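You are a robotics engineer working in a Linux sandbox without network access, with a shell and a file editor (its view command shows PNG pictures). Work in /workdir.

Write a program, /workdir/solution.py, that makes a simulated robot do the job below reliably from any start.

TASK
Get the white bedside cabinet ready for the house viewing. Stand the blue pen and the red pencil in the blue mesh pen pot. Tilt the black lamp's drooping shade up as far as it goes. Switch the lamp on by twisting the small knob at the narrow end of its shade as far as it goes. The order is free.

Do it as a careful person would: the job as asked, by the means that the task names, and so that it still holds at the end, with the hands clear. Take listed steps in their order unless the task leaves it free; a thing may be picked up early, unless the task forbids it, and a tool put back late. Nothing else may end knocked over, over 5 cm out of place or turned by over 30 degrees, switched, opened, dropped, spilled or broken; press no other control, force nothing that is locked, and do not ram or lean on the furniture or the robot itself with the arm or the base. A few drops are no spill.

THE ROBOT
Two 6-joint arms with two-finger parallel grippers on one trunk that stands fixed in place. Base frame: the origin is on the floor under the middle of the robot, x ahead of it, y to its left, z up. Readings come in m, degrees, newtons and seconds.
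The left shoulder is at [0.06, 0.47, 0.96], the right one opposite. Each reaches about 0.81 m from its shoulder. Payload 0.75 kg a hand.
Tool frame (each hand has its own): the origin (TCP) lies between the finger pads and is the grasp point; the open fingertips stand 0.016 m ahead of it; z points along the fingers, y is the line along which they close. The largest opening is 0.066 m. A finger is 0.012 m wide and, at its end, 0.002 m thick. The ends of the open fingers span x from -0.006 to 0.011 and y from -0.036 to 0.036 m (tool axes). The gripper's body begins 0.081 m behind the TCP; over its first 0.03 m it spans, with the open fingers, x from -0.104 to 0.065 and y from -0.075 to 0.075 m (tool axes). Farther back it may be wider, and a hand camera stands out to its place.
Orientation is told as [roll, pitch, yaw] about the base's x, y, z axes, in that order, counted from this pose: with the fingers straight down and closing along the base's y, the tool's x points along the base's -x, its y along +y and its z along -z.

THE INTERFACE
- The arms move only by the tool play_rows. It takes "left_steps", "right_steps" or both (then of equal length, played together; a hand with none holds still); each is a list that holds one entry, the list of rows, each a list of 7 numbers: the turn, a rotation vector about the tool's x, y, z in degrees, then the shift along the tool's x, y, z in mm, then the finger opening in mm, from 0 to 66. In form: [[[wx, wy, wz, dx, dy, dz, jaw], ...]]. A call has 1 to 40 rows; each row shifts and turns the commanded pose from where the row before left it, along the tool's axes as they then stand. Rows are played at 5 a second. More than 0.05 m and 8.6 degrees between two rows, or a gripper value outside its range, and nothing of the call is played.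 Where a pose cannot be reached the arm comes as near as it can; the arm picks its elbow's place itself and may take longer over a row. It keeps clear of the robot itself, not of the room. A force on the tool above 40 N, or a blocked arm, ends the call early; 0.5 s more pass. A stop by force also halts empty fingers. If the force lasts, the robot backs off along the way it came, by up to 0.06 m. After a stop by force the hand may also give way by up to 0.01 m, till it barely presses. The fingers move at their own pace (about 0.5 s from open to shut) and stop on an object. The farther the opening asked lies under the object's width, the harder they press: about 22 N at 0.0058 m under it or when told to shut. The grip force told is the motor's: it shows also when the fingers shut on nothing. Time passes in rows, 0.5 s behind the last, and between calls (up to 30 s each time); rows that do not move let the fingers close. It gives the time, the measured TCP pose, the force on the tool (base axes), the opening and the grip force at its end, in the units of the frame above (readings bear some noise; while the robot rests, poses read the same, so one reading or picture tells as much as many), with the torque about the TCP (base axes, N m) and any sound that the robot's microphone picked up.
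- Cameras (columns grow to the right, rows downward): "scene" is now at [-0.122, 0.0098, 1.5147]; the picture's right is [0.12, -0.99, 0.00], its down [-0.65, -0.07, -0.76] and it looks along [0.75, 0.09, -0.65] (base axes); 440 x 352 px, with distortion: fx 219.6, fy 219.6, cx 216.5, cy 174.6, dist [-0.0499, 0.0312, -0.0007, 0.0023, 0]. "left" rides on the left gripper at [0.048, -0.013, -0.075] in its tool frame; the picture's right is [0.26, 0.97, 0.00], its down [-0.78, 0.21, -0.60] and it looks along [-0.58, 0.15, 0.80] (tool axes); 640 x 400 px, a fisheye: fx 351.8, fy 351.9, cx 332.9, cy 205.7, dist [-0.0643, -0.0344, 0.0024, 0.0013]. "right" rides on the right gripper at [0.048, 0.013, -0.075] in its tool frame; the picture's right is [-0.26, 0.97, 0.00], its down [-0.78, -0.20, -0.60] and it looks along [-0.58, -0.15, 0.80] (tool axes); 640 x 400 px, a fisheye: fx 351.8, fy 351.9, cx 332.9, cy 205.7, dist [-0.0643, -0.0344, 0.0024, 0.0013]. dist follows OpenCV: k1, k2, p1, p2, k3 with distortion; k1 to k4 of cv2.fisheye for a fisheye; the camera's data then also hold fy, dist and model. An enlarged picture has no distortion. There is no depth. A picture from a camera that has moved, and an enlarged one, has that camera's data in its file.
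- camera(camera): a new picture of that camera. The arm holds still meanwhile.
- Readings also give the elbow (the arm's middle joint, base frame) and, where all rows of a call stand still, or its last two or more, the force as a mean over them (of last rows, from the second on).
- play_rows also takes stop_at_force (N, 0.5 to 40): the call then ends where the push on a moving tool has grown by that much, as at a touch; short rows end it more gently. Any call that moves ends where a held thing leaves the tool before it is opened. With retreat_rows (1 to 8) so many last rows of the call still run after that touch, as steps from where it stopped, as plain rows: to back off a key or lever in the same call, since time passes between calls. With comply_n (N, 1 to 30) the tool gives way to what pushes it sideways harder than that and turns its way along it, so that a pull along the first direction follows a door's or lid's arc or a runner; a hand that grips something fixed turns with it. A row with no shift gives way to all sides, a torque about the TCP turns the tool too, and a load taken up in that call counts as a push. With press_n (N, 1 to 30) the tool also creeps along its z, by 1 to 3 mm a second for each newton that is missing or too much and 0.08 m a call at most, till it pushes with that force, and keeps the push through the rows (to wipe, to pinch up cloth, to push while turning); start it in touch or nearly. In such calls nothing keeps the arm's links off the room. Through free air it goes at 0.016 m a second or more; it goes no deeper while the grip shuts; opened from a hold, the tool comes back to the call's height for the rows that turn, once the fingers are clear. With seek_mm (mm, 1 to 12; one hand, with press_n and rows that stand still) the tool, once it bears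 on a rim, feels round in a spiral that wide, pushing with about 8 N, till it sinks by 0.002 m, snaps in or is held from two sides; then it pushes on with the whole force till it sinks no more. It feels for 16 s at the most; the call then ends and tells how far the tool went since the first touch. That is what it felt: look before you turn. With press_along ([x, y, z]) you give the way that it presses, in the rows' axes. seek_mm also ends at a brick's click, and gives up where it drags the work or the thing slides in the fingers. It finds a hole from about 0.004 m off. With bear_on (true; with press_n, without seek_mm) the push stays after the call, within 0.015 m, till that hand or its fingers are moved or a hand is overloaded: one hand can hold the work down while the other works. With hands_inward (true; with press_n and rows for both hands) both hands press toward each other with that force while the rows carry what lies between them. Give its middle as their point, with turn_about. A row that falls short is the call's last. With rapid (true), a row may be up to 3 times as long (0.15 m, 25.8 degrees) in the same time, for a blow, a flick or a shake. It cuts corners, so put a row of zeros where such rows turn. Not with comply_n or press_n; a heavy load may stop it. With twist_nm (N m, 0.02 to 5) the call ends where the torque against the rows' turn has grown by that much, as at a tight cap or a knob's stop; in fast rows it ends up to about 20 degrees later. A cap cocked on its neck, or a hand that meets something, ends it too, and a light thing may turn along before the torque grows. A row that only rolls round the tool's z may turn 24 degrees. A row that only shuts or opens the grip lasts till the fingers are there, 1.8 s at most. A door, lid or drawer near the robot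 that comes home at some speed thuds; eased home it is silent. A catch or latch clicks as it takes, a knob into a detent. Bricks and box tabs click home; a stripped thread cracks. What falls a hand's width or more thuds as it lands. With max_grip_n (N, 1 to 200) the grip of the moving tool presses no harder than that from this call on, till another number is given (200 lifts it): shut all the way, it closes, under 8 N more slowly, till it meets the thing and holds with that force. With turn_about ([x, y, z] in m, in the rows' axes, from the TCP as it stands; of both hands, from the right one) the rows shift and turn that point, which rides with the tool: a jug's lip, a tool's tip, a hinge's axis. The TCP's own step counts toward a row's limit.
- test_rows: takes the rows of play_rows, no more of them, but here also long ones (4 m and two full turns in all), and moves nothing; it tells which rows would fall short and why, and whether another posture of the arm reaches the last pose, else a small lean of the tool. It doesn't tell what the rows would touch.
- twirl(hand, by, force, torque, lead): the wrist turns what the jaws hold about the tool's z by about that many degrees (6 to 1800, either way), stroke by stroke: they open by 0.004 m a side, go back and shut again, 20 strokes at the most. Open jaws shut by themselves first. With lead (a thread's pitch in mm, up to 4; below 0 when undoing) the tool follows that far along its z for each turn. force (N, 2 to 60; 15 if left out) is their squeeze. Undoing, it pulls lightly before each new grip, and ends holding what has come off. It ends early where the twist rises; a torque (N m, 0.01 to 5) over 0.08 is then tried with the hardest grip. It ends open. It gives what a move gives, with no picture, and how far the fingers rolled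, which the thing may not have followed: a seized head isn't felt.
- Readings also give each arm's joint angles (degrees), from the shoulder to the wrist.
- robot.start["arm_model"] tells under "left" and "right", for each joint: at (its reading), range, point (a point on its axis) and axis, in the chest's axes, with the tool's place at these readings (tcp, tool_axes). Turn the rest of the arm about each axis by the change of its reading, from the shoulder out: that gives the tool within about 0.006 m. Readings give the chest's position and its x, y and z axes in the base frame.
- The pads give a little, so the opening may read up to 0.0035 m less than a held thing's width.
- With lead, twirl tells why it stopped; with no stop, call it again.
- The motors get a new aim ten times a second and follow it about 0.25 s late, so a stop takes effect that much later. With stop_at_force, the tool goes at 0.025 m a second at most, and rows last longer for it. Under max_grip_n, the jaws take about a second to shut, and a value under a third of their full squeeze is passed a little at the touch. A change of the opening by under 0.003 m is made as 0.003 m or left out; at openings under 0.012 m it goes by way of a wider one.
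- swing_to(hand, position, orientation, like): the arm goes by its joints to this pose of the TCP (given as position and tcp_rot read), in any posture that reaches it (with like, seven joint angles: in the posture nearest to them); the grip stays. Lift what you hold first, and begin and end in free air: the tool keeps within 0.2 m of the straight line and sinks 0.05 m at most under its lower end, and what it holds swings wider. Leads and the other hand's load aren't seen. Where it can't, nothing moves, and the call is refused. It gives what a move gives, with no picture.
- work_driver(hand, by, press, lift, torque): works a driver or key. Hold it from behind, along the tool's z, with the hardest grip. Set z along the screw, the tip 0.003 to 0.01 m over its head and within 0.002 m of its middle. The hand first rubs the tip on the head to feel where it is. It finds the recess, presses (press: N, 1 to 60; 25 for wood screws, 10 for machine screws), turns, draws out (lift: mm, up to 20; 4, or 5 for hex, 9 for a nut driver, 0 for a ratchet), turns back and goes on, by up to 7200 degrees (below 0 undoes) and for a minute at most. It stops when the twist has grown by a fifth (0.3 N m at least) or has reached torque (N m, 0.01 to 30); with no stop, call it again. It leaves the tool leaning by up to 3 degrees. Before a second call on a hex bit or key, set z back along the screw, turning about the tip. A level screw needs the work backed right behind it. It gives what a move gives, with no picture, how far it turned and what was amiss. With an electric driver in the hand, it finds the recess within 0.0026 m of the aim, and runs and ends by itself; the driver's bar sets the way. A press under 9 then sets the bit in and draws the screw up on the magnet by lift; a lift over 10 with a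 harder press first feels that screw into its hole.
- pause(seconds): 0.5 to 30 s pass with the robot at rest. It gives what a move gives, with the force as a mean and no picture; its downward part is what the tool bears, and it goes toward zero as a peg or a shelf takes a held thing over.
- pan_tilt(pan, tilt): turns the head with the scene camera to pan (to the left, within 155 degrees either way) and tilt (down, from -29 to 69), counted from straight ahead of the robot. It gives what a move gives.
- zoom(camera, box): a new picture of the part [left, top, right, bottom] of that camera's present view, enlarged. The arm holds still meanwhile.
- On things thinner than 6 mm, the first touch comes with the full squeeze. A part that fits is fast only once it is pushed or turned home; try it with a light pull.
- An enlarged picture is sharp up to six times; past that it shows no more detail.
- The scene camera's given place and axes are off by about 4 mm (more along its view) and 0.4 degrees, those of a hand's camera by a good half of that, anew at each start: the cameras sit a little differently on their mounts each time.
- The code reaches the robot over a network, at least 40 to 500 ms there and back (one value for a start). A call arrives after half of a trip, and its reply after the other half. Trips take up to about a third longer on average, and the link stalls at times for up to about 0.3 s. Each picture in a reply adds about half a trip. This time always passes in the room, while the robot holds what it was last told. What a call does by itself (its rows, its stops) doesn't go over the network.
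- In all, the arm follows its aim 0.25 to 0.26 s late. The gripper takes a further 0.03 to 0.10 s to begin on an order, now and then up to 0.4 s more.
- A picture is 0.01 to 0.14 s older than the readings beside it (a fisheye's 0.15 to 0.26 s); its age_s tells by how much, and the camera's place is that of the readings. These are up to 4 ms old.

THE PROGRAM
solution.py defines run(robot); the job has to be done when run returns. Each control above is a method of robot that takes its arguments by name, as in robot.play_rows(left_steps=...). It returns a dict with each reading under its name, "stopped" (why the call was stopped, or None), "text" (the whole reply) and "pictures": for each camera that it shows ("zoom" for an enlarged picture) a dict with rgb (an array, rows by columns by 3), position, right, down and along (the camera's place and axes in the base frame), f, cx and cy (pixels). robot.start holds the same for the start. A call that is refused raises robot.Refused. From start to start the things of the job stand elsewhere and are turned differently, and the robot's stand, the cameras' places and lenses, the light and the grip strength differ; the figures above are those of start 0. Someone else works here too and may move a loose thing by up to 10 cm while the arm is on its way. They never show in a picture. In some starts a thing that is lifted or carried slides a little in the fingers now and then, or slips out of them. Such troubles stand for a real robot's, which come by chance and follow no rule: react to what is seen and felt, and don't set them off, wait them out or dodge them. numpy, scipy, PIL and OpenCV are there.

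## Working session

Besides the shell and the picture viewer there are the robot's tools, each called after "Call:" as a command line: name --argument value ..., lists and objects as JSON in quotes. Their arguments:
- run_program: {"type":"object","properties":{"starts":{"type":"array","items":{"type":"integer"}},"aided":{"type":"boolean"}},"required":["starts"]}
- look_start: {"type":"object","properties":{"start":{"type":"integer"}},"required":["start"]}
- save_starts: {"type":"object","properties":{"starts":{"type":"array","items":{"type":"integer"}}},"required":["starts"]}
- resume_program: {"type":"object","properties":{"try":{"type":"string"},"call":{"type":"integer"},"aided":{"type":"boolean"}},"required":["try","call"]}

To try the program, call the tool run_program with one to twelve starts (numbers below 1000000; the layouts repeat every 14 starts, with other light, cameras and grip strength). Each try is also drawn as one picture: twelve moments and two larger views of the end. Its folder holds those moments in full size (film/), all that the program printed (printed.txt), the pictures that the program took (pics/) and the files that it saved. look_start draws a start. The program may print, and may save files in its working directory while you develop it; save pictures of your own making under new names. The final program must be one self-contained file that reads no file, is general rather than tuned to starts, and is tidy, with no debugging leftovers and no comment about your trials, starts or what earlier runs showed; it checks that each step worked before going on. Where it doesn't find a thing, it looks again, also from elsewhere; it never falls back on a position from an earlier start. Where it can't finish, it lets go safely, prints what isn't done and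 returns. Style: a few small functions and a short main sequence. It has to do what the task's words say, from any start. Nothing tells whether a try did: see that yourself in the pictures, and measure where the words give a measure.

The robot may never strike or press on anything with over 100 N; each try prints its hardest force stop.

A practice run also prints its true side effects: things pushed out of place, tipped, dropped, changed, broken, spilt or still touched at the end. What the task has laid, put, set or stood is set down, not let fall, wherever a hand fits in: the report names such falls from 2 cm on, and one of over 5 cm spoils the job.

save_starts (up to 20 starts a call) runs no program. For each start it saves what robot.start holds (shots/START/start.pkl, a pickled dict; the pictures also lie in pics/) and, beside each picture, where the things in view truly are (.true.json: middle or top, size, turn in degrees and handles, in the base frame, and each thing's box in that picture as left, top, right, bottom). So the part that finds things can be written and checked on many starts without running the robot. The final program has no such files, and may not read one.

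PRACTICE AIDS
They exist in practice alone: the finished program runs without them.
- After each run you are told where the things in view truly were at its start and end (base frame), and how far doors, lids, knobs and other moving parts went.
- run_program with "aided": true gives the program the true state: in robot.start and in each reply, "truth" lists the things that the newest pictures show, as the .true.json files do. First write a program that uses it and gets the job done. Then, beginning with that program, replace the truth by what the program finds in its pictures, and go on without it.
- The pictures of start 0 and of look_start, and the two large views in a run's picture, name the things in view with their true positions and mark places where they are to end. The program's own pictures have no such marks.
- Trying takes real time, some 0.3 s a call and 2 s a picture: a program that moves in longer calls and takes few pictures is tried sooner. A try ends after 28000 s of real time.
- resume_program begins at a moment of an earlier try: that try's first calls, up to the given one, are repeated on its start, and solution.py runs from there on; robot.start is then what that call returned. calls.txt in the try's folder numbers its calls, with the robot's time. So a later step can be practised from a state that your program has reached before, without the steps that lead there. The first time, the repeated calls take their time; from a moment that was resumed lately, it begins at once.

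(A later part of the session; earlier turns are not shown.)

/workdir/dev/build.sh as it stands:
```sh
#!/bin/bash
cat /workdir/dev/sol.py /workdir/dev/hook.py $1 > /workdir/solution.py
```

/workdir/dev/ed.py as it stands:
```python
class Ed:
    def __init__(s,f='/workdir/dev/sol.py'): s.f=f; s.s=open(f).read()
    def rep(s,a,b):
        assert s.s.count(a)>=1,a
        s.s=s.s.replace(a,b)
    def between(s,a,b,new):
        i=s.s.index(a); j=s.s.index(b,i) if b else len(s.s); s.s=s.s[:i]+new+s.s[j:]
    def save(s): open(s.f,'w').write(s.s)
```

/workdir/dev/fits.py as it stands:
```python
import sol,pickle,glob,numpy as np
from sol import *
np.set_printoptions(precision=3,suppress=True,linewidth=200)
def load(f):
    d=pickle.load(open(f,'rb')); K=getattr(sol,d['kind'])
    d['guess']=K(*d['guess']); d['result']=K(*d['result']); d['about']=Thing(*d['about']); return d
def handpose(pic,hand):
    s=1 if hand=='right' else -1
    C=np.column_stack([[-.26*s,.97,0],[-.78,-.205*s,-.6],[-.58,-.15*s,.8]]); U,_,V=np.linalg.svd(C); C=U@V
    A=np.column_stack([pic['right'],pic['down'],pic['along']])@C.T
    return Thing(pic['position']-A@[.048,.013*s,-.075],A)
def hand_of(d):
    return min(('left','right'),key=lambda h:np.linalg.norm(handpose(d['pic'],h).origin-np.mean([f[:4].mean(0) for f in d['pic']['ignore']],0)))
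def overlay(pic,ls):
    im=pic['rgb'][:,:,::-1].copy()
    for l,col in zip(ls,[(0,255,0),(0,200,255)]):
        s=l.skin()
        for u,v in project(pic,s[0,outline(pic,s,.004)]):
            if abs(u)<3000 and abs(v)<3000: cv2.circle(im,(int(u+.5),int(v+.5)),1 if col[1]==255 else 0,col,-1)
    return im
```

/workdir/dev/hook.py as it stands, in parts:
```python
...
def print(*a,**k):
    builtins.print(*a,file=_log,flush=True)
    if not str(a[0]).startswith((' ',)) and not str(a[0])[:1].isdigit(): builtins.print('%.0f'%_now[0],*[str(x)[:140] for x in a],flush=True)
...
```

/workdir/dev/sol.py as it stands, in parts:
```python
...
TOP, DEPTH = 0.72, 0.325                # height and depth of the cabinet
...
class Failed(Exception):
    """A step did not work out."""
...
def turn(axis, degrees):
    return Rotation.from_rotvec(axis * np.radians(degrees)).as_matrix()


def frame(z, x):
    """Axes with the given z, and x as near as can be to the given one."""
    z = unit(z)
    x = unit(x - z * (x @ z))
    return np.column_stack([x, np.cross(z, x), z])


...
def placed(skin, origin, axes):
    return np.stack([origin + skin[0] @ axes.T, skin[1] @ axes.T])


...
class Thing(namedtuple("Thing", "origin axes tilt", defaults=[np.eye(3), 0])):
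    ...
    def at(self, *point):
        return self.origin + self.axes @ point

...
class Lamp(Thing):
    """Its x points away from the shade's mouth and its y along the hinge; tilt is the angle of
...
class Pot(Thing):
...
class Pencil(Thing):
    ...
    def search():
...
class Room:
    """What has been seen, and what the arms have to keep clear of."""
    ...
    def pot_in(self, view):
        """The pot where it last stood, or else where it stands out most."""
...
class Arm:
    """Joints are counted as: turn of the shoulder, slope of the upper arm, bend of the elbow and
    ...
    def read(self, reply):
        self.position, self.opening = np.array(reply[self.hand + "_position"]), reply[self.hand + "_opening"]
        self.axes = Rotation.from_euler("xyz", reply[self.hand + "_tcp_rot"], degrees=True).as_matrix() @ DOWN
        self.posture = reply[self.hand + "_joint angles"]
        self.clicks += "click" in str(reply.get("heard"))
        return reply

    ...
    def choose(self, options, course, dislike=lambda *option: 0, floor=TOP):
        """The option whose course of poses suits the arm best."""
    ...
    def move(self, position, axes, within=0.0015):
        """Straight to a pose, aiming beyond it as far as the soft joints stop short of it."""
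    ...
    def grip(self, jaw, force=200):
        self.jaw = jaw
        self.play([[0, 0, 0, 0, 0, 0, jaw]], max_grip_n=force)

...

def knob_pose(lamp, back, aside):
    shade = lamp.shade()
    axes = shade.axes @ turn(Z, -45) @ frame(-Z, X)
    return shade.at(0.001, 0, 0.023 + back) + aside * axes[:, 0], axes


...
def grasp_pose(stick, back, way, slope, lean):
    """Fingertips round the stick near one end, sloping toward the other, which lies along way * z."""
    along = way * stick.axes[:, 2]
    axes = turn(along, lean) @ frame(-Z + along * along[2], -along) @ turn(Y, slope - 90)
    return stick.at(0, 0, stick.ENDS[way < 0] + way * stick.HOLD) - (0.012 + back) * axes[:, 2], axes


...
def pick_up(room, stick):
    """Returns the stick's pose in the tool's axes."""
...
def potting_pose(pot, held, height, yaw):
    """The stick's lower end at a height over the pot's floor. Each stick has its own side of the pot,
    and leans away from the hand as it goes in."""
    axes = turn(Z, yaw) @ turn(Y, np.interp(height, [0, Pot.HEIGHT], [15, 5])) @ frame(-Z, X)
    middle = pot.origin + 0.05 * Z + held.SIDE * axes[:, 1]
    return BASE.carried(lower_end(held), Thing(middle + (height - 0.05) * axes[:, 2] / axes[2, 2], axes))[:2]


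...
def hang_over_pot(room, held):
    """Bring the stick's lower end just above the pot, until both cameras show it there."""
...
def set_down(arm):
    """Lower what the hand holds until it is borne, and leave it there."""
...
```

Call:
run_program --starts '[116,117,118,119,120,121,122,123,124,125,126,127]' --aided true

```text
start 116: the program ran to its end; ended at 471 s after 295 calls; force stops 0; side effects: none; picture: runs/024_start116/film.png
truly, at the start (base frame, m): pen middle [0.316, 0.212, 0.725], turned -139.0 degrees; pen pot middle [0.544, 0.207, 0.769], turned -84.0 degrees; pencil middle [0.354, 0.067, 0.724], turned 19.0 degrees; lamp shade middle [0.447, -0.001, 0.986], turned to -28.0 degrees (shut -30.0, open 35.0); lamp switch middle [0.454, -0.053, 1.063], turned to -0.0 degrees (shut 0.0, open 90.0); desk lamp middle [0.46, -0.095, 0.871], turned -82.0 degrees
truly, at the end (base frame, m): pen middle [0.544, 0.204, 0.782], turned 129.0 degrees; pen pot middle [0.541, 0.208, 0.769], turned -83.0 degrees; pencil middle [0.559, 0.202, 0.796], turned 125.0 degrees; lamp shade middle [0.477, -0.001, 1.047], turned to 34.6 degrees (shut -30.0, open 35.0)
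truly, parts that move: lamp shade turns from -30 (shut) to 35 (open) degrees: -28 at the start, -28.3 to 35 on the way, 34.6 at the end; lamp switch turns from 0 (shut) to 90 (open) degrees: -0 at the start, -0 to 90 on the way, 89.8 at the end; cabinet left door turns from 0 (shut) to 105 (open) degrees: 0 at the start, 0 to 0 on the way, 0 at the end; tide pools book cover turns from 0 (shut) to 180 (open) degrees: -0 at the start, -0 to -0 on the way, -0 at the end; cabinet right door turns from 0 (shut) to 105 (open) degrees: 0 at the start, 0 to 0 on the way, 0 at the end
471 All done.

start 117: the program ran to its end; ended at 473 s after 296 calls; force stops 0; side effects: none; picture: runs/024_start117/film.png
truly, at the start (base frame, m): pen middle [0.34, 0.121, 0.725], turned 119.0 degrees; pen pot middle [0.408, 0.267, 0.769], turned 179.0 degrees; pencil middle [0.557, 0.085, 0.724], turned 108.0 degrees; lamp shade middle [0.447, -0.001, 0.986], turned to -28.0 degrees (shut -30.0, open 35.0); lamp switch middle [0.454, -0.053, 1.063], turned to -0.0 degrees (shut 0.0, open 90.0); desk lamp middle [0.46, -0.095, 0.871], turned -82.0 degrees
truly, at the end (base frame, m): pen middle [0.401, 0.259, 0.783], turned -76.0 degrees; pen pot middle [0.408, 0.267, 0.769], turned 179.0 degrees; pencil middle [0.418, 0.25, 0.797], turned -93.0 degrees; lamp shade middle [0.467, 0.002, 1.047], turned to 34.7 degrees (shut -30.0, open 35.0)
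truly, parts that move: lamp shade turns from -30 (shut) to 35 (open) degrees: -28 at the start, -28.3 to 35 on the way, 34.7 at the end; lamp switch turns from 0 (shut) to 90 (open) degrees: -0 at the start, -0 to 90 on the way, 90 at the end; tide pools book cover turns from 0 (shut) to 180 (open) degrees: -0 at the start, -0 to -0 on the way, -0 at the end; cabinet left door turns from 0 (shut) to 105 (open) degrees: 0 at the start, 0 to 0 on the way, 0 at the end; cabinet right door turns from 0 (shut) to 105 (open) degrees: 0 at the start, 0 to 0 on the way, 0 at the end
473 All done.

start 118: the program ran to its end; ended at 426 s after 291 calls; force stops 0; side effects: none; picture: runs/024_start118/film.png
truly, at the start (base frame, m): pen middle [0.332, 0.113, 0.725], turned -26.0 degrees; pen pot middle [0.374, 0.268, 0.769], turned 60.0 degrees; pencil middle [0.506, 0.122, 0.724], turned -3.0 degrees; lamp shade middle [0.447, -0.001, 0.986], turned to -28.0 degrees (shut -30.0, open 35.0); lamp switch middle [0.454, -0.053, 1.063], turned to -0.0 degrees (shut 0.0, open 90.0); desk lamp middle [0.46, -0.095, 0.871], turned -82.0 degrees
truly, at the end (base frame, m): pen middle [0.376, 0.265, 0.782], turned 119.0 degrees; pen pot middle [0.373, 0.268, 0.769], turned 60.0 degrees; pencil middle [0.39, 0.26, 0.797], turned 112.0 degrees; lamp shade middle [0.462, 0.002, 1.047], turned to 34.9 degrees (shut -30.0, open 35.0)
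truly, parts that move: lamp shade turns from -30 (shut) to 35 (open) degrees: -28 at the start, -28.3 to 35 on the way, 34.9 at the end; lamp switch turns from 0 (shut) to 90 (open) degrees: -0 at the start, -0 to 90 on the way, 90 at the end; cabinet left door turns from 0 (shut) to 105 (open) degrees: 0 at the start, 0 to 0 on the way, 0 at the end; tide pools book cover turns from 0 (shut) to 180 (open) degrees: -0 at the start, -0 to -0 on the way, -0 at the end; cabinet right door turns from 0 (shut) to 105 (open) degrees: 0 at the start, 0 to 0 on the way, 0 at the end
426 All done.

start 119: the program ran to its end; ended at 514 s after 318 calls; force stops 0; side effects: none; picture: runs/024_start119/film.png
truly, at the start (base frame, m): pen middle [0.36, 0.333, 0.725], turned 63.0 degrees; pen pot middle [0.489, 0.134, 0.769], turned 17.0 degrees; pencil middle [0.363, 0.165, 0.724], turned -100.0 degrees; lamp shade middle [0.447, 0.049, 0.986], turned to -28.0 degrees (shut -30.0, open 35.0); chest-side window middle [0.666, -0.695, 1.165], slid to -0.0 (shut 0.0, open 0.5)
truly, at the end (base frame, m): pen middle [0.486, 0.129, 0.784], turned -68.0 degrees; pen pot middle [0.487, 0.135, 0.769], turned 18.0 degrees; pencil middle [0.5, 0.124, 0.796], turned 112.0 degrees; lamp shade middle [0.463, 0.054, 1.046], turned to 34.2 degrees (shut -30.0, open 35.0)
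truly, parts that move: lamp shade turns from -30 (shut) to 35 (open) degrees: -28 at the start, -28.3 to 35 on the way, 34.2 at the end; chest-side window slides from 0 (shut) to 500 (open) mm: -0 at the start, -0 to -0 on the way, -0 at the end; lamp switch turns from 0 (shut) to 90 (open) degrees: -0 at the start, -0 to 90 on the way, 90 at the end; tide pools book cover turns from 0 (shut) to 180 (open) degrees: -0 at the start, -0 to -0 on the way, -0 at the end; cabinet left door turns from 0 (shut) to 105 (open) degrees: 0 at the start, 0 to 0 on the way, 0 at the end; cabinet right door turns from 0 (shut) to 105 (open) degrees: 0 at the start, 0 to 0 on the way, 0 at the end
138 standing the pen in the pot: the left hand does not see the pen where it was
514 All done.

start 120: the program ran to its end; ended at 413 s after 300 calls; force stops 0; side effects: none; picture: runs/024_start120/film.png
truly, at the start (base frame, m): pen middle [0.403, 0.232, 0.725], turned -26.0 degrees; pen pot middle [0.536, 0.256, 0.769], turned -15.0 degrees; pencil middle [0.582, 0.065, 0.724], turned 157.0 degrees; lamp shade middle [0.497, -0.001, 0.986], turned to -28.0 degrees (shut -30.0, open 35.0); lamp switch middle [0.504, -0.053, 1.063], turned to -0.0 degrees (shut 0.0, open 90.0)
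truly, at the end (base frame, m): pen middle [0.537, 0.252, 0.782], turned 104.0 degrees; pen pot middle [0.536, 0.256, 0.769], turned -15.0 degrees; pencil middle [0.554, 0.24, 0.8], turned -93.0 degrees; lamp shade middle [0.518, 0.003, 1.047], turned to 34.5 degrees (shut -30.0, open 35.0)
truly, parts that move: lamp shade turns from -30 (shut) to 35 (open) degrees: -28 at the start, -28.3 to 35 on the way, 34.5 at the end; lamp switch turns from 0 (shut) to 90 (open) degrees: -0 at the start, -0 to 90 on the way, 90 at the end; tide pools book cover turns from 0 (shut) to 180 (open) degrees: -0 at the start, -0 to -0 on the way, -0 at the end; cabinet left door turns from 0 (shut) to 105 (open) degrees: 0 at the start, 0 to 0 on the way, 0 at the end; cabinet right door turns from 0 (shut) to 105 (open) degrees: 0 at the start, 0 to 0 on the way, 0 at the end
413 All done.

start 121: the program ran to its end; ended at 411 s after 273 calls; force stops 0; side effects: none; picture: runs/024_start121/film.png
truly, at the start (base frame, m): pen middle [0.479, 0.152, 0.725], turned -19.0 degrees; pen pot middle [0.349, 0.292, 0.769], turned 41.0 degrees; pencil middle [0.334, 0.059, 0.724], turned 75.0 degrees; lamp shade middle [0.447, -0.001, 0.986], turned to -28.0 degrees (shut -30.0, open 35.0); lamp switch middle [0.454, -0.053, 1.063], turned to -0.0 degrees (shut 0.0, open 90.0); desk lamp middle [0.46, -0.095, 0.871], turned -82.0 degrees
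truly, at the end (base frame, m): pen middle [0.345, 0.286, 0.782], turned 109.0 degrees; pen pot middle [0.346, 0.293, 0.769], turned 42.0 degrees; pencil middle [0.357, 0.281, 0.796], turned -67.0 degrees; lamp shade middle [0.466, 0.003, 1.047], turned to 34.7 degrees (shut -30.0, open 35.0)
truly, parts that move: lamp shade turns from -30 (shut) to 35 (open) degrees: -28 at the start, -28.3 to 35 on the way, 34.7 at the end; lamp switch turns from 0 (shut) to 90 (open) degrees: -0 at the start, -0 to 90 on the way, 90 at the end; cabinet left door turns from 0 (shut) to 105 (open) degrees: 0 at the start, 0 to 0 on the way, 0 at the end; tide pools book cover turns from 0 (shut) to 180 (open) degrees: -0 at the start, -0 to -0 on the way, -0 at the end; cabinet right door turns from 0 (shut) to 105 (open) degrees: 0 at the start, 0 to 0 on the way, 0 at the end
411 All done.

start 122: the program ran to its end; ended at 511 s after 340 calls; force stops 0; side effects: none; picture: runs/024_start122/film.png
truly, at the start (base frame, m): pen middle [0.388, 0.162, 0.725], turned 79.0 degrees; pen pot middle [0.495, 0.147, 0.769], turned 153.0 degrees; pencil middle [0.303, 0.04, 0.724], turned 103.0 degrees; lamp shade middle [0.447, -0.001, 0.986], turned to -28.0 degrees (shut -30.0, open 35.0); lamp switch middle [0.454, -0.053, 1.063], turned to -0.0 degrees (shut 0.0, open 90.0); desk lamp middle [0.46, -0.095, 0.871], turned -82.0 degrees
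truly, at the end (base frame, m): pen middle [0.487, 0.145, 0.783], turned 77.0 degrees; pen pot middle [0.495, 0.147, 0.769], turned 153.0 degrees; pencil middle [0.494, 0.131, 0.796], turned -102.0 degrees; lamp shade middle [0.474, 0.001, 1.046], turned to 34.0 degrees (shut -30.0, open 35.0)
truly, parts that move: lamp shade turns from -30 (shut) to 35 (open) degrees: -28 at the start, -28.3 to 35 on the way, 34 at the end; lamp switch turns from 0 (shut) to 90 (open) degrees: -0 at the start, -0 to 90 on the way, 90 at the end; tide pools book cover turns from 0 (shut) to 180 (open) degrees: -0 at the start, -0 to -0 on the way, -0 at the end; cabinet left door turns from 0 (shut) to 105 (open) degrees: 0 at the start, 0 to 0 on the way, 0 at the end; cabinet right door turns from 0 (shut) to 105 (open) degrees: 0 at the start, 0 to 0 on the way, 0 at the end
227 standing the pencil in the pot: the left hand does not see the pencil where it was
511 All done.

start 123: the program ran to its end; ended at 404 s after 289 calls; force stops 0; side effects: none; picture: runs/024_start123/film.png
truly, at the start (base frame, m): pen middle [0.309, 0.067, 0.725], turned 94.0 degrees; pen pot middle [0.396, 0.275, 0.769], turned 31.0 degrees; pencil middle [0.467, 0.096, 0.724], turned -66.0 degrees; lamp shade middle [0.447, -0.001, 0.986], turned to -28.0 degrees (shut -30.0, open 35.0); lamp switch middle [0.454, -0.053, 1.063], turned to -0.0 degrees (shut 0.0, open 90.0); desk lamp middle [0.46, -0.095, 0.871], turned -82.0 degrees
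truly, at the end (base frame, m): pen middle [0.393, 0.268, 0.783], turned -74.0 degrees; pen pot middle [0.396, 0.275, 0.769], turned 31.0 degrees; pencil middle [0.409, 0.261, 0.797], turned 94.0 degrees; lamp shade middle [0.467, 0.005, 1.046], turned to 33.4 degrees (shut -30.0, open 35.0)
truly, parts that move: lamp shade turns from -30 (shut) to 35 (open) degrees: -28 at the start, -28.3 to 35 on the way, 33.4 at the end; lamp switch turns from 0 (shut) to 90 (open) degrees: -0 at the start, -0 to 90 on the way, 90 at the end; cabinet left door turns from 0 (shut) to 105 (open) degrees: 0 at the start, 0 to 0 on the way, 0 at the end; tide pools book cover turns from 0 (shut) to 180 (open) degrees: -0 at the start, -0 to -0 on the way, -0 at the end; cabinet right door turns from 0 (shut) to 105 (open) degrees: 0 at the start, 0 to 0 on the way, 0 at the end
404 All done.

start 124: the program ran to its end; ended at 572 s after 332 calls; force stops 0; side effects: none; picture: runs/024_start124/film.png
truly, at the start (base frame, m): pen middle [0.389, 0.158, 0.725], turned 89.0 degrees; pen pot middle [0.562, 0.271, 0.769], turned -159.0 degrees; pencil middle [0.335, 0.039, 0.724], turned 161.0 degrees; lamp shade middle [0.447, -0.001, 0.986], turned to -28.0 degrees (shut -30.0, open 35.0); lamp switch middle [0.454, -0.053, 1.063], turned to -0.0 degrees (shut 0.0, open 90.0); desk lamp middle [0.46, -0.095, 0.871], turned -82.0 degrees
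truly, at the end (base frame, m): pen middle [0.561, 0.262, 0.783], turned -29.0 degrees; pen pot middle [0.559, 0.271, 0.769], turned -159.0 degrees; pencil middle [0.576, 0.271, 0.796], turned -23.0 degrees; lamp shade middle [0.464, 0.001, 1.046], turned to 34.1 degrees (shut -30.0, open 35.0)
truly, parts that move: lamp shade turns from -30 (shut) to 35 (open) degrees: -28 at the start, -28.3 to 35 on the way, 34.1 at the end; lamp switch turns from 0 (shut) to 90 (open) degrees: -0 at the start, -0 to 90 on the way, 90 at the end; cabinet left door turns from 0 (shut) to 105 (open) degrees: 0 at the start, 0 to 0 on the way, 0 at the end; tide pools book cover turns from 0 (shut) to 180 (open) degrees: -0 at the start, -0 to -0 on the way, -0 at the end; cabinet right door turns from 0 (shut) to 105 (open) degrees: 0 at the start, 0 to 0 on the way, 0 at the end
278 standing the pencil in the pot: the left hand does not see the pencil where it was
572 All done.

start 125: the program ran to its end; ended at 444 s after 288 calls; force stops 0; side effects: none; picture: runs/024_start125/film.png
truly, at the start (base frame, m): pen middle [0.421, 0.257, 0.725], turned -130.0 degrees; pen pot middle [0.547, 0.213, 0.769], turned 128.0 degrees; pencil middle [0.333, 0.079, 0.724], turned 23.0 degrees; lamp shade middle [0.447, -0.001, 0.986], turned to -28.0 degrees (shut -30.0, open 35.0)
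truly, at the end (base frame, m): pen middle [0.544, 0.206, 0.784], turned -40.0 degrees; pen pot middle [0.544, 0.214, 0.769], turned 127.0 degrees; pencil middle [0.562, 0.208, 0.797], turned -52.0 degrees; lamp shade middle [0.467, 0.002, 1.047], turned to 34.5 degrees (shut -30.0, open 35.0)
truly, parts that move: lamp shade turns from -30 (shut) to 35 (open) degrees: -28 at the start, -28.3 to 35 on the way, 34.5 at the end; lamp switch turns from 0 (shut) to 90 (open) degrees: -0 at the start, -0 to 90 on the way, 90 at the end; tide pools book cover turns from 0 (shut) to 180 (open) degrees: -0 at the start, -0 to -0 on the way, -0 at the end; cabinet left door turns from 0 (shut) to 105 (open) degrees: 0 at the start, 0 to 0 on the way, 0 at the end; cabinet right door turns from 0 (shut) to 105 (open) degrees: 0 at the start, 0 to 0 on the way, 0 at the end
444 All done.

start 126: the program ran to its end; ended at 458 s after 312 calls; force stops 0; side effects: none; picture: runs/024_start126/film.png
truly, at the start (base frame, m): pen middle [0.35, 0.306, 0.725], turned -23.0 degrees; pen pot middle [0.538, 0.269, 0.769], turned 44.0 degrees; pencil middle [0.438, 0.101, 0.724], turned -16.0 degrees; lamp shade middle [0.447, -0.001, 0.986], turned to -28.0 degrees (shut -30.0, open 35.0)
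truly, at the end (base frame, m): pen middle [0.54, 0.266, 0.783], turned -10.0 degrees; pen pot middle [0.534, 0.272, 0.769], turned 43.0 degrees; pencil middle [0.553, 0.278, 0.797], turned 153.0 degrees; lamp shade middle [0.464, 0.002, 1.047], turned to 34.9 degrees (shut -30.0, open 35.0)
truly, parts that move: lamp shade turns from -30 (shut) to 35 (open) degrees: -28 at the start, -28.3 to 35 on the way, 34.9 at the end; lamp switch turns from 0 (shut) to 90 (open) degrees: -0 at the start, -0 to 90 on the way, 90 at the end; tide pools book cover turns from 0 (shut) to 180 (open) degrees: -0 at the start, -0 to -0 on the way, -0 at the end; cabinet left door turns from 0 (shut) to 105 (open) degrees: 0 at the start, 0 to 0 on the way, 0 at the end; cabinet right door turns from 0 (shut) to 105 (open) degrees: 0 at the start, 0 to 0 on the way, 0 at the end
458 All done.

start 127: the program ran to its end; ended at 431 s after 295 calls; force stops 0; side effects: none; picture: runs/024_start127/film.png
truly, at the start (base frame, m): pen middle [0.48, 0.162, 0.725], turned 139.0 degrees; pen pot middle [0.432, 0.329, 0.769], turned -108.0 degrees; pencil middle [0.344, 0.049, 0.724], turned -92.0 degrees; lamp shade middle [0.447, 0.049, 0.986], turned to -28.0 degrees (shut -30.0, open 35.0); lamp switch middle [0.454, -0.003, 1.063], turned to -0.0 degrees (shut 0.0, open 90.0); desk lamp middle [0.46, -0.045, 0.871], turned -82.0 degrees
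truly, at the end (base frame, m): pen middle [0.431, 0.323, 0.783], turned -78.0 degrees; pen pot middle [0.432, 0.329, 0.769], turned -108.0 degrees; pencil middle [0.444, 0.315, 0.796], turned 96.0 degrees; lamp shade middle [0.465, 0.053, 1.047], turned to 34.4 degrees (shut -30.0, open 35.0)
truly, parts that move: lamp shade turns from -30 (shut) to 35 (open) degrees: -28 at the start, -28.3 to 35 on the way, 34.4 at the end; lamp switch turns from 0 (shut) to 90 (open) degrees: -0 at the start, -0 to 90 on the way, 89.9 at the end; tide pools book cover turns from 0 (shut) to 180 (open) degrees: -0 at the start, -0 to -0 on the way, -0 at the end; cabinet left door turns from 0 (shut) to 105 (open) degrees: 0 at the start, 0 to 0 on the way, 0 at the end; cabinet right door turns from 0 (shut) to 105 (open) degrees: 0 at the start, 0 to 0 on the way, 0 at the end
431 All done.
```

```bash
cd /workdir/dev; cat > t37.py <<'E'
import re,glob,sys,numpy as np
R=[]
for run in sorted(sum([glob.glob('../runs/'+p+'*') for p in sys.argv[1:]],[])):
    L=open(run+'/log.txt').read().split('\n'); sh=None; miss=None; n=0; lamp=None; pend=None
    for i,l in enumerate(L):
        m=re.search(r'T lamp shade \[(.*?)\] (\S+)',l)
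        if m: sh=float(m.group(2)); pos=np.array(eval(m.group(1)))
        if 'KNOB' in l: miss=[float(x) for x in re.findall(r'-?\d+\.\d*',l)]
        m=re.match(r'\s*[\d.]+ r (\S+)',l)
        if m:
            w=re.sub(r':\d+','',m.group(1))
            if pend is not None: pend.append((sh,pos))
            if pend is not None and len(pend)==4: R.append((miss0,n,run[8:],pend)); pend=None
            if w=='grip<twist_knob' and float(re.search(r' o ([\d.]+)',l).group(1))<.02: pend=[(sh,pos)]; miss0=miss; n+=1
for miss,n,run,p in sorted(R,key=lambda r:r[3][3][0]-r[3][0][0]):
    print(run,n,miss,'shade',[x[0] for x in p],'shift',((p[1][1]-p[0][1])*1000).round(),((p[2][1]-p[0][1])*1000).round())
E
python3 t37.py 023 024
```

```text
023_start113 1 [0.3, 0.1, 0.1] shade [34.9, 33.9, 33.9, 33.8] shift [-1.  1.  0.] [ 1.  1. -1.]
024_start123 1 [0.2, -1.2, -0.1] shade [34.9, 34.1, 34.1, 34.0] shift [-2.  0.  0.] [ 1.  0. -1.]
023_start106 1 [0.8, -1.2, -0.5] shade [34.9, 34.1, 34.1, 34.1] shift [-2.  0.  0.] [ 0.  0. -1.]
024_start124 1 [-0.4, 0.0, -0.9] shade [34.9, 34.2, 34.1, 34.1] shift [-1.  0.  0.] [ 0.  1. -1.]
024_start119 1 [-1.2, -1.2, 0.3] shade [35.0, 34.5, 34.4, 34.4] shift [-1. -1.  0.] [-2. -1.  0.]
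024_start122 2 [-0.8, 0.4, -0.2] shade [34.6, 34.1, 34.0, 34.0] shift [-1.  0.  0.] [ 0.  1. -1.]
024_start123 2 [1.6, -1.2, -0.7] shade [34.0, 33.5, 33.4, 33.4] shift [0. 0. 0.] [0. 0. 0.]
023_start106 2 [-0.3, 0.0, 0.0] shade [34.1, 33.7, 33.6, 33.6] shift [-1.  0.  0.] [0. 0. 0.]
023_start113 2 [-0.3, 1.6, 0.1] shade [33.8, 33.5, 33.4, 33.3] shift [-1.  0.  0.] [1. 1. 0.]
024_start116 2 [-0.1, -0.1, 0.2] shade [35.0, 34.7, 34.6, 34.6] shift [0. 0. 0.] [0. 1. 0.]
024_start127 2 [-1.1, -0.3, 0.5] shade [34.8, 34.5, 34.4, 34.4] shift [0. 0. 0.] [0. 1. 0.]
023_start108 1 [0.5, -1.1, 0.7] shade [34.9, 34.7, 34.6, 34.6] shift [-1.  0.  0.] [0. 0. 0.]
024_start117 1 [-0.3, 0.4, -0.1] shade [34.9, 34.7, 34.6, 34.6] shift [0. 0. 0.] [3. 1. 0.]
024_start122 1 [-0.2, -0.7, 0.0] shade [34.9, 34.6, 34.6, 34.6] shift [0. 0. 0.] [1. 0. 0.]
024_start120 2 [-0.4, -0.3, 0.1] shade [34.7, 34.6, 34.6, 34.5] shift [-1.  0.  0.] [1. 1. 0.]
024_start125 2 [0.8, -0.0, 0.1] shade [34.7, 34.6, 34.5, 34.5] shift [0. 0. 0.] [0. 0. 0.]
024_start119 2 [-0.7, 0.7, 0.3] shade [34.4, 34.3, 34.3, 34.2] shift [0. 0. 0.] [ 0.  0. -1.]
024_start120 1 [-1.0, 0.4, 0.1] shade [34.9, 34.8, 34.8, 34.7] shift [0. 0. 0.] [0. 0. 0.]
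024_start125 1 [0.0, 0.2, 0.0] shade [34.9, 34.7, 34.7, 34.7] shift [-1.  0.  0.] [-1.  0.  0.]
023_start104 2 [-0.5, 0.2, 0.3] shade [35.0, 35.0, 35.0, 34.9] shift [0. 0. 0.] [0. 0. 0.]
023_start111 2 [0.3, -0.1, -0.3] shade [35.0, 34.9, 34.9, 34.9] shift [0. 0. 0.] [0. 1. 0.]
023_start114 2 [0.2, 0.3, -0.4] shade [34.9, 34.9, 34.8, 34.8] shift [0. 0. 0.] [0. 0. 0.]
023_start115 1 [-1.4, 0.6, 0.3] shade [34.9, 34.9, 34.8, 34.8] shift [0. 0. 0.] [1. 1. 0.]
024_start127 1 [-0.4, -0.1, -0.3] shade [34.9, 34.9, 34.8, 34.8] shift [0. 0. 0.] [-1.  0.  0.]
023_start115 2 [-0.2, 0.6, 0.4] shade [34.8, 34.8, 34.7, 34.7] shift [0. 0. 0.] [1. 0. 0.]
024_start121 1 [0.5, 0.9, 0.0] shade [34.8, 34.8, 34.7, 34.7] shift [0. 0. 0.] [0. 0. 0.]
023_start108 2 [0.3, 0.4, -0.3] shade [34.6, 34.6, 34.6, 34.6] shift [0. 0. 0.] [0. 0. 0.]
023_start112 2 [-1.2, -0.1, -0.0] shade [35.0, 35.0, 35.0, 35.0] shift [0. 0. 0.] [0. 0. 0.]
023_start114 1 [-0.7, 0.4, 0.3] shade [34.9, 35.0, 34.9, 34.9] shift [0. 0. 0.] [0. 0. 0.]
024_start118 1 [0.5, -0.7, -0.2] shade [34.9, 34.9, 34.9, 34.9] shift [0. 0. 0.] [0. 0. 0.]
024_start118 2 [-1.1, 0.4, -0.1] shade [34.9, 34.9, 34.9, 34.9] shift [0. 0. 0.] [0. 0. 0.]
024_start121 2 [-0.8, 0.5, 0.2] shade [34.7, 34.8, 34.8, 34.7] shift [0. 0. 0.] [0. 1. 0.]
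024_start124 2 [-0.6, -0.2, 0.6] shade [34.1, 34.1, 34.1, 34.1] shift [0. 0. 0.] [0. 0. 0.]
024_start126 1 [0.1, 0.6, 0.0] shade [34.9, 35.0, 35.0, 34.9] shift [0. 0. 0.] [0. 0. 0.]
024_start126 2 [0.4, 0.6, 0.3] shade [34.9, 34.9, 34.9, 34.9] shift [0. 0. 0.] [1. 1. 0.]
023_start104 1 [-0.9, -0.7, 0.5] shade [34.9, 35.0, 35.0, 35.0] shift [0. 0. 0.] [0. 0. 0.]
023_start111 1 [0.8, 0.4, -0.2] shade [34.9, 35.0, 35.0, 35.0] shift [0. 1. 0.] [0. 0. 0.]
023_start112 1 [-1.2, 0.4, 0.4] shade [34.9, 35.0, 35.0, 35.0] shift [1. 1. 0.] [0. 0. 0.]
024_start116 1 [-0.2, 1.0, -0.3] shade [34.9, 35.0, 35.0, 35.0] shift [1. 0. 0.] [0. 0. 0.]
024_start117 2 [-0.2, 0.5, 0.3] shade [34.6, 34.7, 34.7, 34.7] shift [1. 0. 0.] [1. 1. 0.]
```

```bash
cd /workdir/dev; cat > e38.py <<'E'
from ed import Ed
e=Ed()
e.rep('''def knob_pose(lamp, back, aside):
    shade = lamp.shade()
''','''def knob_pose(lamp, back, aside):
    """Slightly below the knob's axis, so that the grip presses the shade against its stop and not off it."""
    shade = lamp.shade()
''')
e.rep('shade.at(0.001, 0, 0.023 + back)','shade.at(0.0014, 0.001, 0.023 + back)')
e.save()
E
python3 e38.py; ls ../shots | head -30 | tr '\n' ' '; cat > t39.py <<'E'
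from fits import *
import sys
st=pickle.load(open('../shots/0/start.pkl','rb'))
class Rb: start=st
room=Room(Rb); room.wall=0.612
room.lamp=Lamp(np.array([.473,-.094,TOP]),turn(Z,-89),Lamp.RAISED); room.pot=Pot(np.array([.54,.26,TOP]))
room.right.position=np.array([.3,-.18,.93]); room.right.axes=frame(np.array([.3,.6,-.5]),Z)
arm=room.left; arm.jaw=36
for kind in (Pencil,Pen):
  print(kind.__name__)
  for x in (.3,.35,.4,.48,.56):
    row=[]
    for y in (-.12,-.08,-.04,0,.04):
        ok=0;n=0
        for yaw in range(0,180,30):
            s=kind(np.array([x,y,TOP+.004]),frame(turn(Z,yaw)@X,Z))
            pts=np.array([s.at(0,0,z) for z in np.linspace(*s.ENDS,9)])
            if np.linalg.norm((pts-room.lamp.origin)[:,:2],axis=1).min()<.085 or pts[:,0].max()>.59: continue
            n+=1
            try:
                arm.choose(itertools.product((1, -1), (48, 55, 62, 69, 76), (0, -8, 8, -16, 16, -24, 24)),
                       lambda *style: [grasp_pose(s, back, *style) for back in (0.11, 0.07, 0.035, 0)],
                       lambda way, slope, lean: ((slope - 65) / 12) ** 2 + (lean / 7) ** 2, floor=TOP - 0.035); ok+=1
            except Failed as f: pass
        row.append('%d/%d'%(ok,n))
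    print(x,row)
E
python3 t39.py; cat > t40.py <<'E'
import re,glob,numpy as np
for run in sorted(glob.glob('../runs/019*')+glob.glob('../runs/02[0-9]*')):
    if not glob.glob(run+'/log.txt'): continue
    last={};held=False
    for l in open(run+'/log.txt'):
        m=re.match(r'\s*([\d.]+) l (\S+) .* o ([\d.]+) q',l)
        if m: w=re.sub(r':\d+','',m.group(2)); o=float(m.group(3))
        m=re.search(r'T (pen pot|pencil|pen|desk lamp) \[(.*?)\] \S+ (\S+)',l)
        if m:
            p=np.array(eval(m.group(2))); k=m.group(1)
            if k in last and abs(p[2]-last[k][0][2])<.002 and np.linalg.norm(p-last[k][0])>.018 and (p[2]<.73 or k in('pen pot','desk lamp')): print(run[8:],k,last[k][0],'->',p,'d %.3f'%np.linalg.norm(p-last[k][0]),last[k][1],m.group(3),w)
            last[k]=p,m.group(3)
E
python3 t40.py
```

```text
0 1 10 11 12 13 2 3 4 5 6 7 8 9 Pencil
0.3 ['6/6', '6/6', '6/6', '6/6', '6/6']
0.35 ['3/3', '3/3', '3/3', '4/4', '6/6']
0.4 ['0/0', '0/0', '1/1', '3/3', '5/5']
0.48 ['0/0', '0/0', '0/0', '1/1', '3/3']
0.56 ['0/1', '0/1', '1/1', '1/1', '1/1']
Pen
0.3 ['6/6', '5/5', '6/6', '6/6', '6/6']
0.35 ['4/4', '3/3', '4/4', '6/6', '6/6']
0.4 ['0/0', '0/0', '1/1', '4/4', '6/6']
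0.48 ['0/0', '0/0', '0/0', '2/2', '5/5']
0.56 ['0/1', '1/1', '2/2', '2/2', '2/2']
019_start2 pencil [0.559 0.108 0.724] -> [0.489 0.131 0.724] d 0.074 168.0 167.0 move<pick_up
019_start7 pencil [0.363 0.165 0.724] -> [0.309 0.194 0.724] d 0.061 -100.0 -101.0 move<pick_up
021_start102 pen [0.316 0.212 0.725] -> [0.342 0.159 0.726] d 0.059 -139.0 -138.0 move<pick_up
021_start104 pencil [0.506 0.122 0.724] -> [0.481 0.026 0.724] d 0.099 -3.0 -10.0 move<touch_down
021_start106 pen pot [0.536 0.256 0.769] -> [0.582 0.245 0.769] d 0.047 -15.0 -20.0 move<pick_up
021_start110 pen [0.389 0.158 0.725] -> [0.468 0.117 0.724] d 0.089 89.0 82.0 move<pick_up
023_start108 pen [0.388 0.162 0.725] -> [0.394 0.229 0.725] d 0.067 79.0 79.0 move<pick_up
023_start112 pencil [0.438 0.101 0.724] -> [0.519 0.057 0.724] d 0.092 -16.0 -16.0 move<pick_up
024_start119 pen [0.36  0.333 0.725] -> [0.311 0.315 0.725] d 0.052 63.0 63.0 move<pick_up
024_start122 pencil [0.303 0.04  0.724] -> [0.342 0.111 0.724] d 0.081 103.0 101.0 move<pick_up
024_start124 pencil [0.335 0.039 0.724] -> [0.355 0.008 0.724] d 0.037 161.0 165.0 move<pick_up
```

```bash
cd /workdir/dev; cat > t41.py <<'E'
import re,glob,numpy as np
for run in sorted(glob.glob('../runs/01[0-9]*')+glob.glob('../runs/02[0-9]*')):
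    if not glob.glob(run+'/log.txt'): continue
    last={};H=[]
    for l in open(run+'/log.txt'):
        m=re.match(r'\s*([\d.]+) ([lr]) (\S+) \[(.*?)\].* o ([\d.]+) q',l)
        if m: H.append((float(m.group(1)),m.group(2),re.sub(r':\d+','',m.group(3)),np.array(m.group(4).split(),float)))
        m=re.search(r'T (pen pot|pencil|pen|desk lamp) \[(.*?)\] \S+ (\S+)',l)
        if m:
            p=np.array(eval(m.group(2))); k=m.group(1)
            if k in last and abs(p[2]-last[k][2])<.002 and np.linalg.norm(p-last[k])>.018 and (p[2]<.73 or k in('pen pot','desk lamp')):
                print(run[8:],k,'d %.3f'%np.linalg.norm(p-last[k]),[(h[0],h[1],h[2],round(np.linalg.norm(h[3]-last[k]),3)) for h in H[-3:]])
            last[k]=p
E
python3 t41.py | cut -c1-260
```

```text
017_start3 pen pot d 0.096 [(105.1, 'r', 'move<travel', np.float64(0.504)), (106.3, 'l', 'grip<pick_up', np.float64(0.403)), (112.3, 'l', 'travel<pick_up', np.float64(0.137))]
019_start2 pencil d 0.074 [(276.7, 'l', 'move<travel', np.float64(0.158)), (277.8, 'l', 'move<travel', np.float64(0.158)), (282.5, 'l', 'move<pick_up', np.float64(0.084))]
019_start7 pencil d 0.061 [(220.2, 'l', 'move<travel', np.float64(0.145)), (221.2, 'l', 'move<travel', np.float64(0.15)), (225.8, 'l', 'move<pick_up', np.float64(0.074))]
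021_start102 pen d 0.059 [(117.8, 'l', 'move<travel', np.float64(0.144)), (118.7, 'l', 'move<travel', np.float64(0.146)), (122.5, 'l', 'move<pick_up', np.float64(0.078))]
021_start104 pencil d 0.099 [(238.0, 'l', 'move<pick_up', np.float64(0.072)), (239.9, 'l', 'grip<pick_up', np.float64(0.072)), (241.6, 'l', 'move<touch_down', np.float64(0.047))]
021_start106 pen pot d 0.047 [(362.2, 'l', 'travel<pick_up', np.float64(0.09)), (363.4, 'l', 'move<travel', np.float64(0.09)), (369.7, 'l', 'move<pick_up', np.float64(0.063))]
021_start110 pen d 0.089 [(140.1, 'l', 'move<travel', np.float64(0.148)), (141.3, 'l', 'move<travel', np.float64(0.148)), (146.9, 'l', 'move<pick_up', np.float64(0.073))]
023_start108 pen d 0.067 [(177.7, 'l', 'grip<pick_up', np.float64(0.137)), (179.8, 'l', 'grip<pick_up', np.float64(0.137)), (182.2, 'l', 'move<pick_up', np.float64(0.074))]
023_start112 pencil d 0.092 [(316.3, 'l', 'grip<pick_up', np.float64(0.141)), (317.8, 'l', 'grip<pick_up', np.float64(0.141)), (320.2, 'l', 'move<pick_up', np.float64(0.074))]
024_start119 pen d 0.052 [(133.9, 'l', 'grip<pick_up', np.float64(0.142)), (135.9, 'l', 'grip<pick_up', np.float64(0.143)), (138.5, 'l', 'move<pick_up', np.float64(0.07))]
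024_start122 pencil d 0.081 [(221.8, 'l', 'grip<pick_up', np.float64(0.139)), (223.6, 'l', 'grip<pick_up', np.float64(0.139)), (226.0, 'l', 'move<pick_up', np.float64(0.071))]
024_start124 pencil d 0.037 [(273.2, 'l', 'grip<pick_up', np.float64(0.134)), (275.3, 'l', 'grip<pick_up', np.float64(0.134)), (278.0, 'l', 'move<pick_up', np.float64(0.076))]
```

```bash
cd /workdir/dev; cat > t42.py <<'E'
import re,glob,sys
for run in sorted(sum([glob.glob('../runs/'+p+'*') for p in sys.argv[1:]],[])):
    sw=0;out=[];pend=False
    for l in open(run+'/log.txt'):
        m=re.match(r'\s*[\d.]+ ([lr]) (\S+)',l)
        if m:
            if pend: out.append(sw); pend=False
            w=re.sub(r':\d+','',m.group(2))
            if w=='twist_knob<switch_on': pend=True
            if 'click' in l: out.append('click@'+m.group(1)+w.split('<')[0])
            if 'thud' in l: out.append('thud@'+w.split('<')[0])
        m=re.search(r'T lamp switch \[.*?\] (\S+)',l)
        if m: sw=float(m.group(1))
    print(run[8:],out,end='; ')
E
python3 t42.py 021 023 024 | sed 's/click@rtwist_knob/C/g; s/02._start//g'
```

```text
100 ['C', 59.7, 90.0]; 101 ['C', 59.3, 90.0]; 102 ['C', 60.7, 90.0]; 103 ['C', 59.6, 90.0]; 104 ['C', 59.9, 90.0]; 105 ['C', 60.1, 90.0]; 106 ['C', 60.8, 90.0]; 107 ['C', 59.4, 90.0]; 108 ['C', 61.5, 90.0]; 109 ['C', 61.4, 90.0]; 110 ['C', 59.7, 90.0]; 111 ['C', 60.9, 90.0]; 104 ['C', 59.8, 90.0]; 106 ['C', 61.2, 90.0]; 108 ['C', 60.2, 90.0]; 111 ['C', 62.9, 90.0]; 112 ['C', 62.5, 90.0]; 113 ['C', 61.6, 90.0]; 114 ['C', 59.9, 90.0]; 115 ['C', 60.0, 90.0]; 116 ['C', 61.5, 90.0]; 117 ['C', 60.8, 90.0]; 118 ['C', 60.0, 90.0]; 119 ['C', 60.3, 90.0]; 120 ['C', 60.0, 90.0]; 121 ['C', 60.0, 90.0]; 122 ['C', 60.2, 90.0]; 123 ['C', 61.9, 90.0]; 124 ['C', 60.7, 90.0]; 125 ['C', 59.8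, 90.0]; 126 ['C', 61.2, 90.0]; 127 ['C', 59.8, 90.0]; 
```

```bash
cd /workdir/dev; cp sol.py sol_v5.py; cat > e43.py <<'E'
from ed import Ed
e=Ed()
e.rep('''    def skin(self, chosen=slice(None)):
        return placed(self.SHAPE[:, chosen], self.origin, self.axes)
''','''    def distance(self, other):
        return np.linalg.norm(self.origin - other.origin)

    def skin(self, chosen=slice(None)):
        return placed(self.SHAPE[:, chosen], self.origin, self.axes)
''')
e.rep('np.linalg.norm(seen.origin - thing.origin) < leeway','seen.distance(thing) < leeway')
e.rep('np.linalg.norm(now.origin - before.origin) < 0.015','now.distance(before) < 0.015')
e.rep('np.linalg.norm(room.pot.origin - pot.origin) > 0.02','room.pot.distance(pot) > 0.02')
e.rep('''        self.jaw, self.load, self.clicks = 66, np.empty((0, 4)), 0
''','''        self.jaw, self.load, self.source, self.clicks = 66, np.empty((0, 4)), None, 0
''')
e.rep('''    for _ in range(3):
        seen, clicked = straddle_knob''','''    arm.clicks = 0
    for _ in range(3):
        seen, clicked = straddle_knob''')
e.between('def set_down(arm):','def set_down(arm):','''def lower_into_pot(room, held):
    """Until the stick's lower end is just over the floor of the pot, and the pot still round it."""
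    for _ in range(3):
        held, yaw = hang_over_pot(room, held)
        pot = room.pot
        for height in (0.105, 0.06, 0.015):
            room.left.move(*potting_pose(pot, held, height, yaw), within=0.005)
        print("   FLOOR at", potting_pose(room.pot, held, 0, yaw)[0])
        room.pot = room.pot_in(room.head) or pot
        if room.pot.distance(pot) < 0.03:
            return
        room.left.move(*potting_pose(pot, held, 0.13, yaw), within=0.01)
    raise Failed("the pot does not stay in its place")


''')
e.between('    held, yaw = hang_over_pot(room, pick_up(room, stick))','    set_down(room.left)','''    lower_into_pot(room, pick_up(room, stick))
''')
e.save()
E
python3 e43.py; cat > inject.py <<'E'

_lh=locate_held; _cnt={}
def locate_held(room,held):
    k=type(held); _cnt[k]=_cnt.get(k,0)+1
    if _cnt[k]==1: raise Failed('injected')
    return _lh(room,held)
E
./build.sh inject.py
```

```text
(no output)
```

Call:
run_program --starts '[123,113,128,133]' --aided true

```text
start 123: the program ran to its end; ended at 614 s after 415 calls; force stops 0; side effects: none; picture: runs/025_start123/film.png
truly, at the start (base frame, m): pen middle [0.309, 0.067, 0.725], turned 94.0 degrees; pen pot middle [0.396, 0.275, 0.769], turned 31.0 degrees; pencil middle [0.467, 0.096, 0.724], turned -66.0 degrees; lamp shade middle [0.447, -0.001, 0.986], turned to -28.0 degrees (shut -30.0, open 35.0); lamp switch middle [0.454, -0.053, 1.063], turned to -0.0 degrees (shut 0.0, open 90.0); desk lamp middle [0.46, -0.095, 0.871], turned -82.0 degrees
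truly, at the end (base frame, m): pen middle [0.39, 0.267, 0.783], turned -77.0 degrees; pen pot middle [0.396, 0.275, 0.769], turned 31.0 degrees; pencil middle [0.407, 0.261, 0.796], turned 95.0 degrees; lamp shade middle [0.462, 0.003, 1.046], turned to 34.2 degrees (shut -30.0, open 35.0)
truly, parts that move: lamp shade turns from -30 (shut) to 35 (open) degrees: -28 at the start, -28.3 to 35 on the way, 34.2 at the end; lamp switch turns from 0 (shut) to 90 (open) degrees: -0 at the start, -0 to 90 on the way, 90 at the end; cabinet left door turns from 0 (shut) to 105 (open) degrees: 0 at the start, 0 to 0 on the way, 0 at the end; tide pools book cover turns from 0 (shut) to 180 (open) degrees: -0 at the start, -0 to -0 on the way, -0 at the end; cabinet right door turns from 0 (shut) to 105 (open) degrees: 0 at the start, 0 to 0 on the way, 0 at the end
153 standing the pen in the pot: injected
367 standing the pencil in the pot: injected
614 All done.

start 113: the program ran to its end; ended at 708 s after 412 calls; force stops 0; side effects: none; picture: runs/025_start113/film.png
truly, at the start (base frame, m): pen middle [0.48, 0.162, 0.725], turned 139.0 degrees; pen pot middle [0.432, 0.329, 0.769], turned -108.0 degrees; pencil middle [0.344, 0.049, 0.724], turned -92.0 degrees; lamp shade middle [0.447, 0.049, 0.986], turned to -28.0 degrees (shut -30.0, open 35.0); lamp switch middle [0.454, -0.003, 1.063], turned to -0.0 degrees (shut 0.0, open 90.0); desk lamp middle [0.46, -0.045, 0.871], turned -82.0 degrees
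truly, at the end (base frame, m): pen middle [0.423, 0.323, 0.783], turned -88.0 degrees; pen pot middle [0.432, 0.329, 0.769], turned -108.0 degrees; pencil middle [0.438, 0.313, 0.795], turned 90.0 degrees; lamp shade middle [0.462, 0.054, 1.047], turned to 34.8 degrees (shut -30.0, open 35.0)
truly, parts that move: lamp shade turns from -30 (shut) to 35 (open) degrees: -28 at the start, -28.3 to 35 on the way, 34.8 at the end; lamp switch turns from 0 (shut) to 90 (open) degrees: -0 at the start, -0 to 90 on the way, 90 at the end; tide pools book cover turns from 0 (shut) to 180 (open) degrees: -0 at the start, -0 to -0 on the way, -0 at the end; cabinet left door turns from 0 (shut) to 105 (open) degrees: 0 at the start, 0 to 0 on the way, 0 at the end; cabinet right door turns from 0 (shut) to 105 (open) degrees: 0 at the start, 0 to 0 on the way, 0 at the end
173 standing the pen in the pot: injected
393 standing the pencil in the pot: injected
708 All done.

start 128: the program ran to its end; ended at 714 s after 412 calls; force stops 0; side effects: none; picture: runs/025_start128/film.png
truly, at the start (base frame, m): pen middle [0.376, 0.212, 0.725], turned 33.0 degrees; pen pot middle [0.566, 0.203, 0.769], turned -145.0 degrees; pencil middle [0.559, 0.108, 0.724], turned 168.0 degrees; lamp shade middle [0.497, -0.001, 0.986], turned to -28.0 degrees (shut -30.0, open 35.0); lamp switch middle [0.504, -0.053, 1.063], turned to -0.0 degrees (shut 0.0, open 90.0)
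truly, at the end (base frame, m): pen middle [0.564, 0.198, 0.783], turned 99.0 degrees; pen pot middle [0.566, 0.203, 0.769], turned -145.0 degrees; pencil middle [0.574, 0.189, 0.796], turned -80.0 degrees; lamp shade middle [0.513, 0.002, 1.047], turned to 34.5 degrees (shut -30.0, open 35.0)
truly, parts that move: lamp shade turns from -30 (shut) to 35 (open) degrees: -28 at the start, -28.3 to 35 on the way, 34.5 at the end; lamp switch turns from 0 (shut) to 90 (open) degrees: -0 at the start, -0 to 90 on the way, 90 at the end; tide pools book cover turns from 0 (shut) to 180 (open) degrees: -0 at the start, -0 to -0 on the way, -0 at the end; cabinet left door turns from 0 (shut) to 105 (open) degrees: 0 at the start, 0 to 0 on the way, 0 at the end; cabinet right door turns from 0 (shut) to 105 (open) degrees: 0 at the start, 0 to 0 on the way, 0 at the end
170 standing the pen in the pot: injected
395 standing the pencil in the pot: injected
714 All done.

start 133: the program ran to its end; ended at 643 s after 451 calls; force stops 0; side effects: none; picture: runs/025_start133/film.png
truly, at the start (base frame, m): pen middle [0.36, 0.333, 0.725], turned 63.0 degrees; pen pot middle [0.489, 0.134, 0.769], turned 17.0 degrees; pencil middle [0.363, 0.165, 0.724], turned -100.0 degrees; lamp shade middle [0.447, 0.049, 0.986], turned to -28.0 degrees (shut -30.0, open 35.0); chest-side window middle [0.666, -0.695, 1.165], slid to -0.0 (shut 0.0, open 0.5)
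truly, at the end (base frame, m): pen middle [0.487, 0.13, 0.782], turned 95.0 degrees; pen pot middle [0.488, 0.135, 0.769], turned 18.0 degrees; pencil middle [0.5, 0.122, 0.796], turned 101.0 degrees; lamp shade middle [0.463, 0.053, 1.047], turned to 34.8 degrees (shut -30.0, open 35.0)
truly, parts that move: lamp shade turns from -30 (shut) to 35 (open) degrees: -28 at the start, -28.3 to 35 on the way, 34.8 at the end; chest-side window slides from 0 (shut) to 500 (open) mm: -0 at the start, -0 to -0 on the way, -0 at the end; lamp switch turns from 0 (shut) to 90 (open) degrees: -0 at the start, -0 to 90 on the way, 90 at the end; cabinet left door turns from 0 (shut) to 105 (open) degrees: 0 at the start, 0 to 0 on the way, 0 at the end; tide pools book cover turns from 0 (shut) to 180 (open) degrees: -0 at the start, -0 to -0 on the way, -0 at the end; cabinet right door turns from 0 (shut) to 105 (open) degrees: 0 at the start, 0 to 0 on the way, 0 at the end
136 standing the pen in the pot: injected
286 standing the pencil in the pot: the left hand does not see the pencil where it was
361 standing the pencil in the pot: injected
643 All done.
```

```bash
cd /workdir/dev; cat > inject2.py <<'E'

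_fo=Arm.follow; _dr=set(); _rng=np.random.default_rng()
def _follow(self,poses,step,**k):
    key=frozenset(self.room.lifted)
    if len(self.load) and step==0.03 and key not in _dr:
        _dr.add(key); poses=list(poses); _fo(self,poses[:int(len(poses)*_rng.uniform(.25,.9))],step)
        self.grip(25); self.grip(0); raise Failed('injected drop')
    return _fo(self,poses,step,**k)
Arm.follow=_follow
E
./build.sh inject2.py
```

```text
(no output)
```

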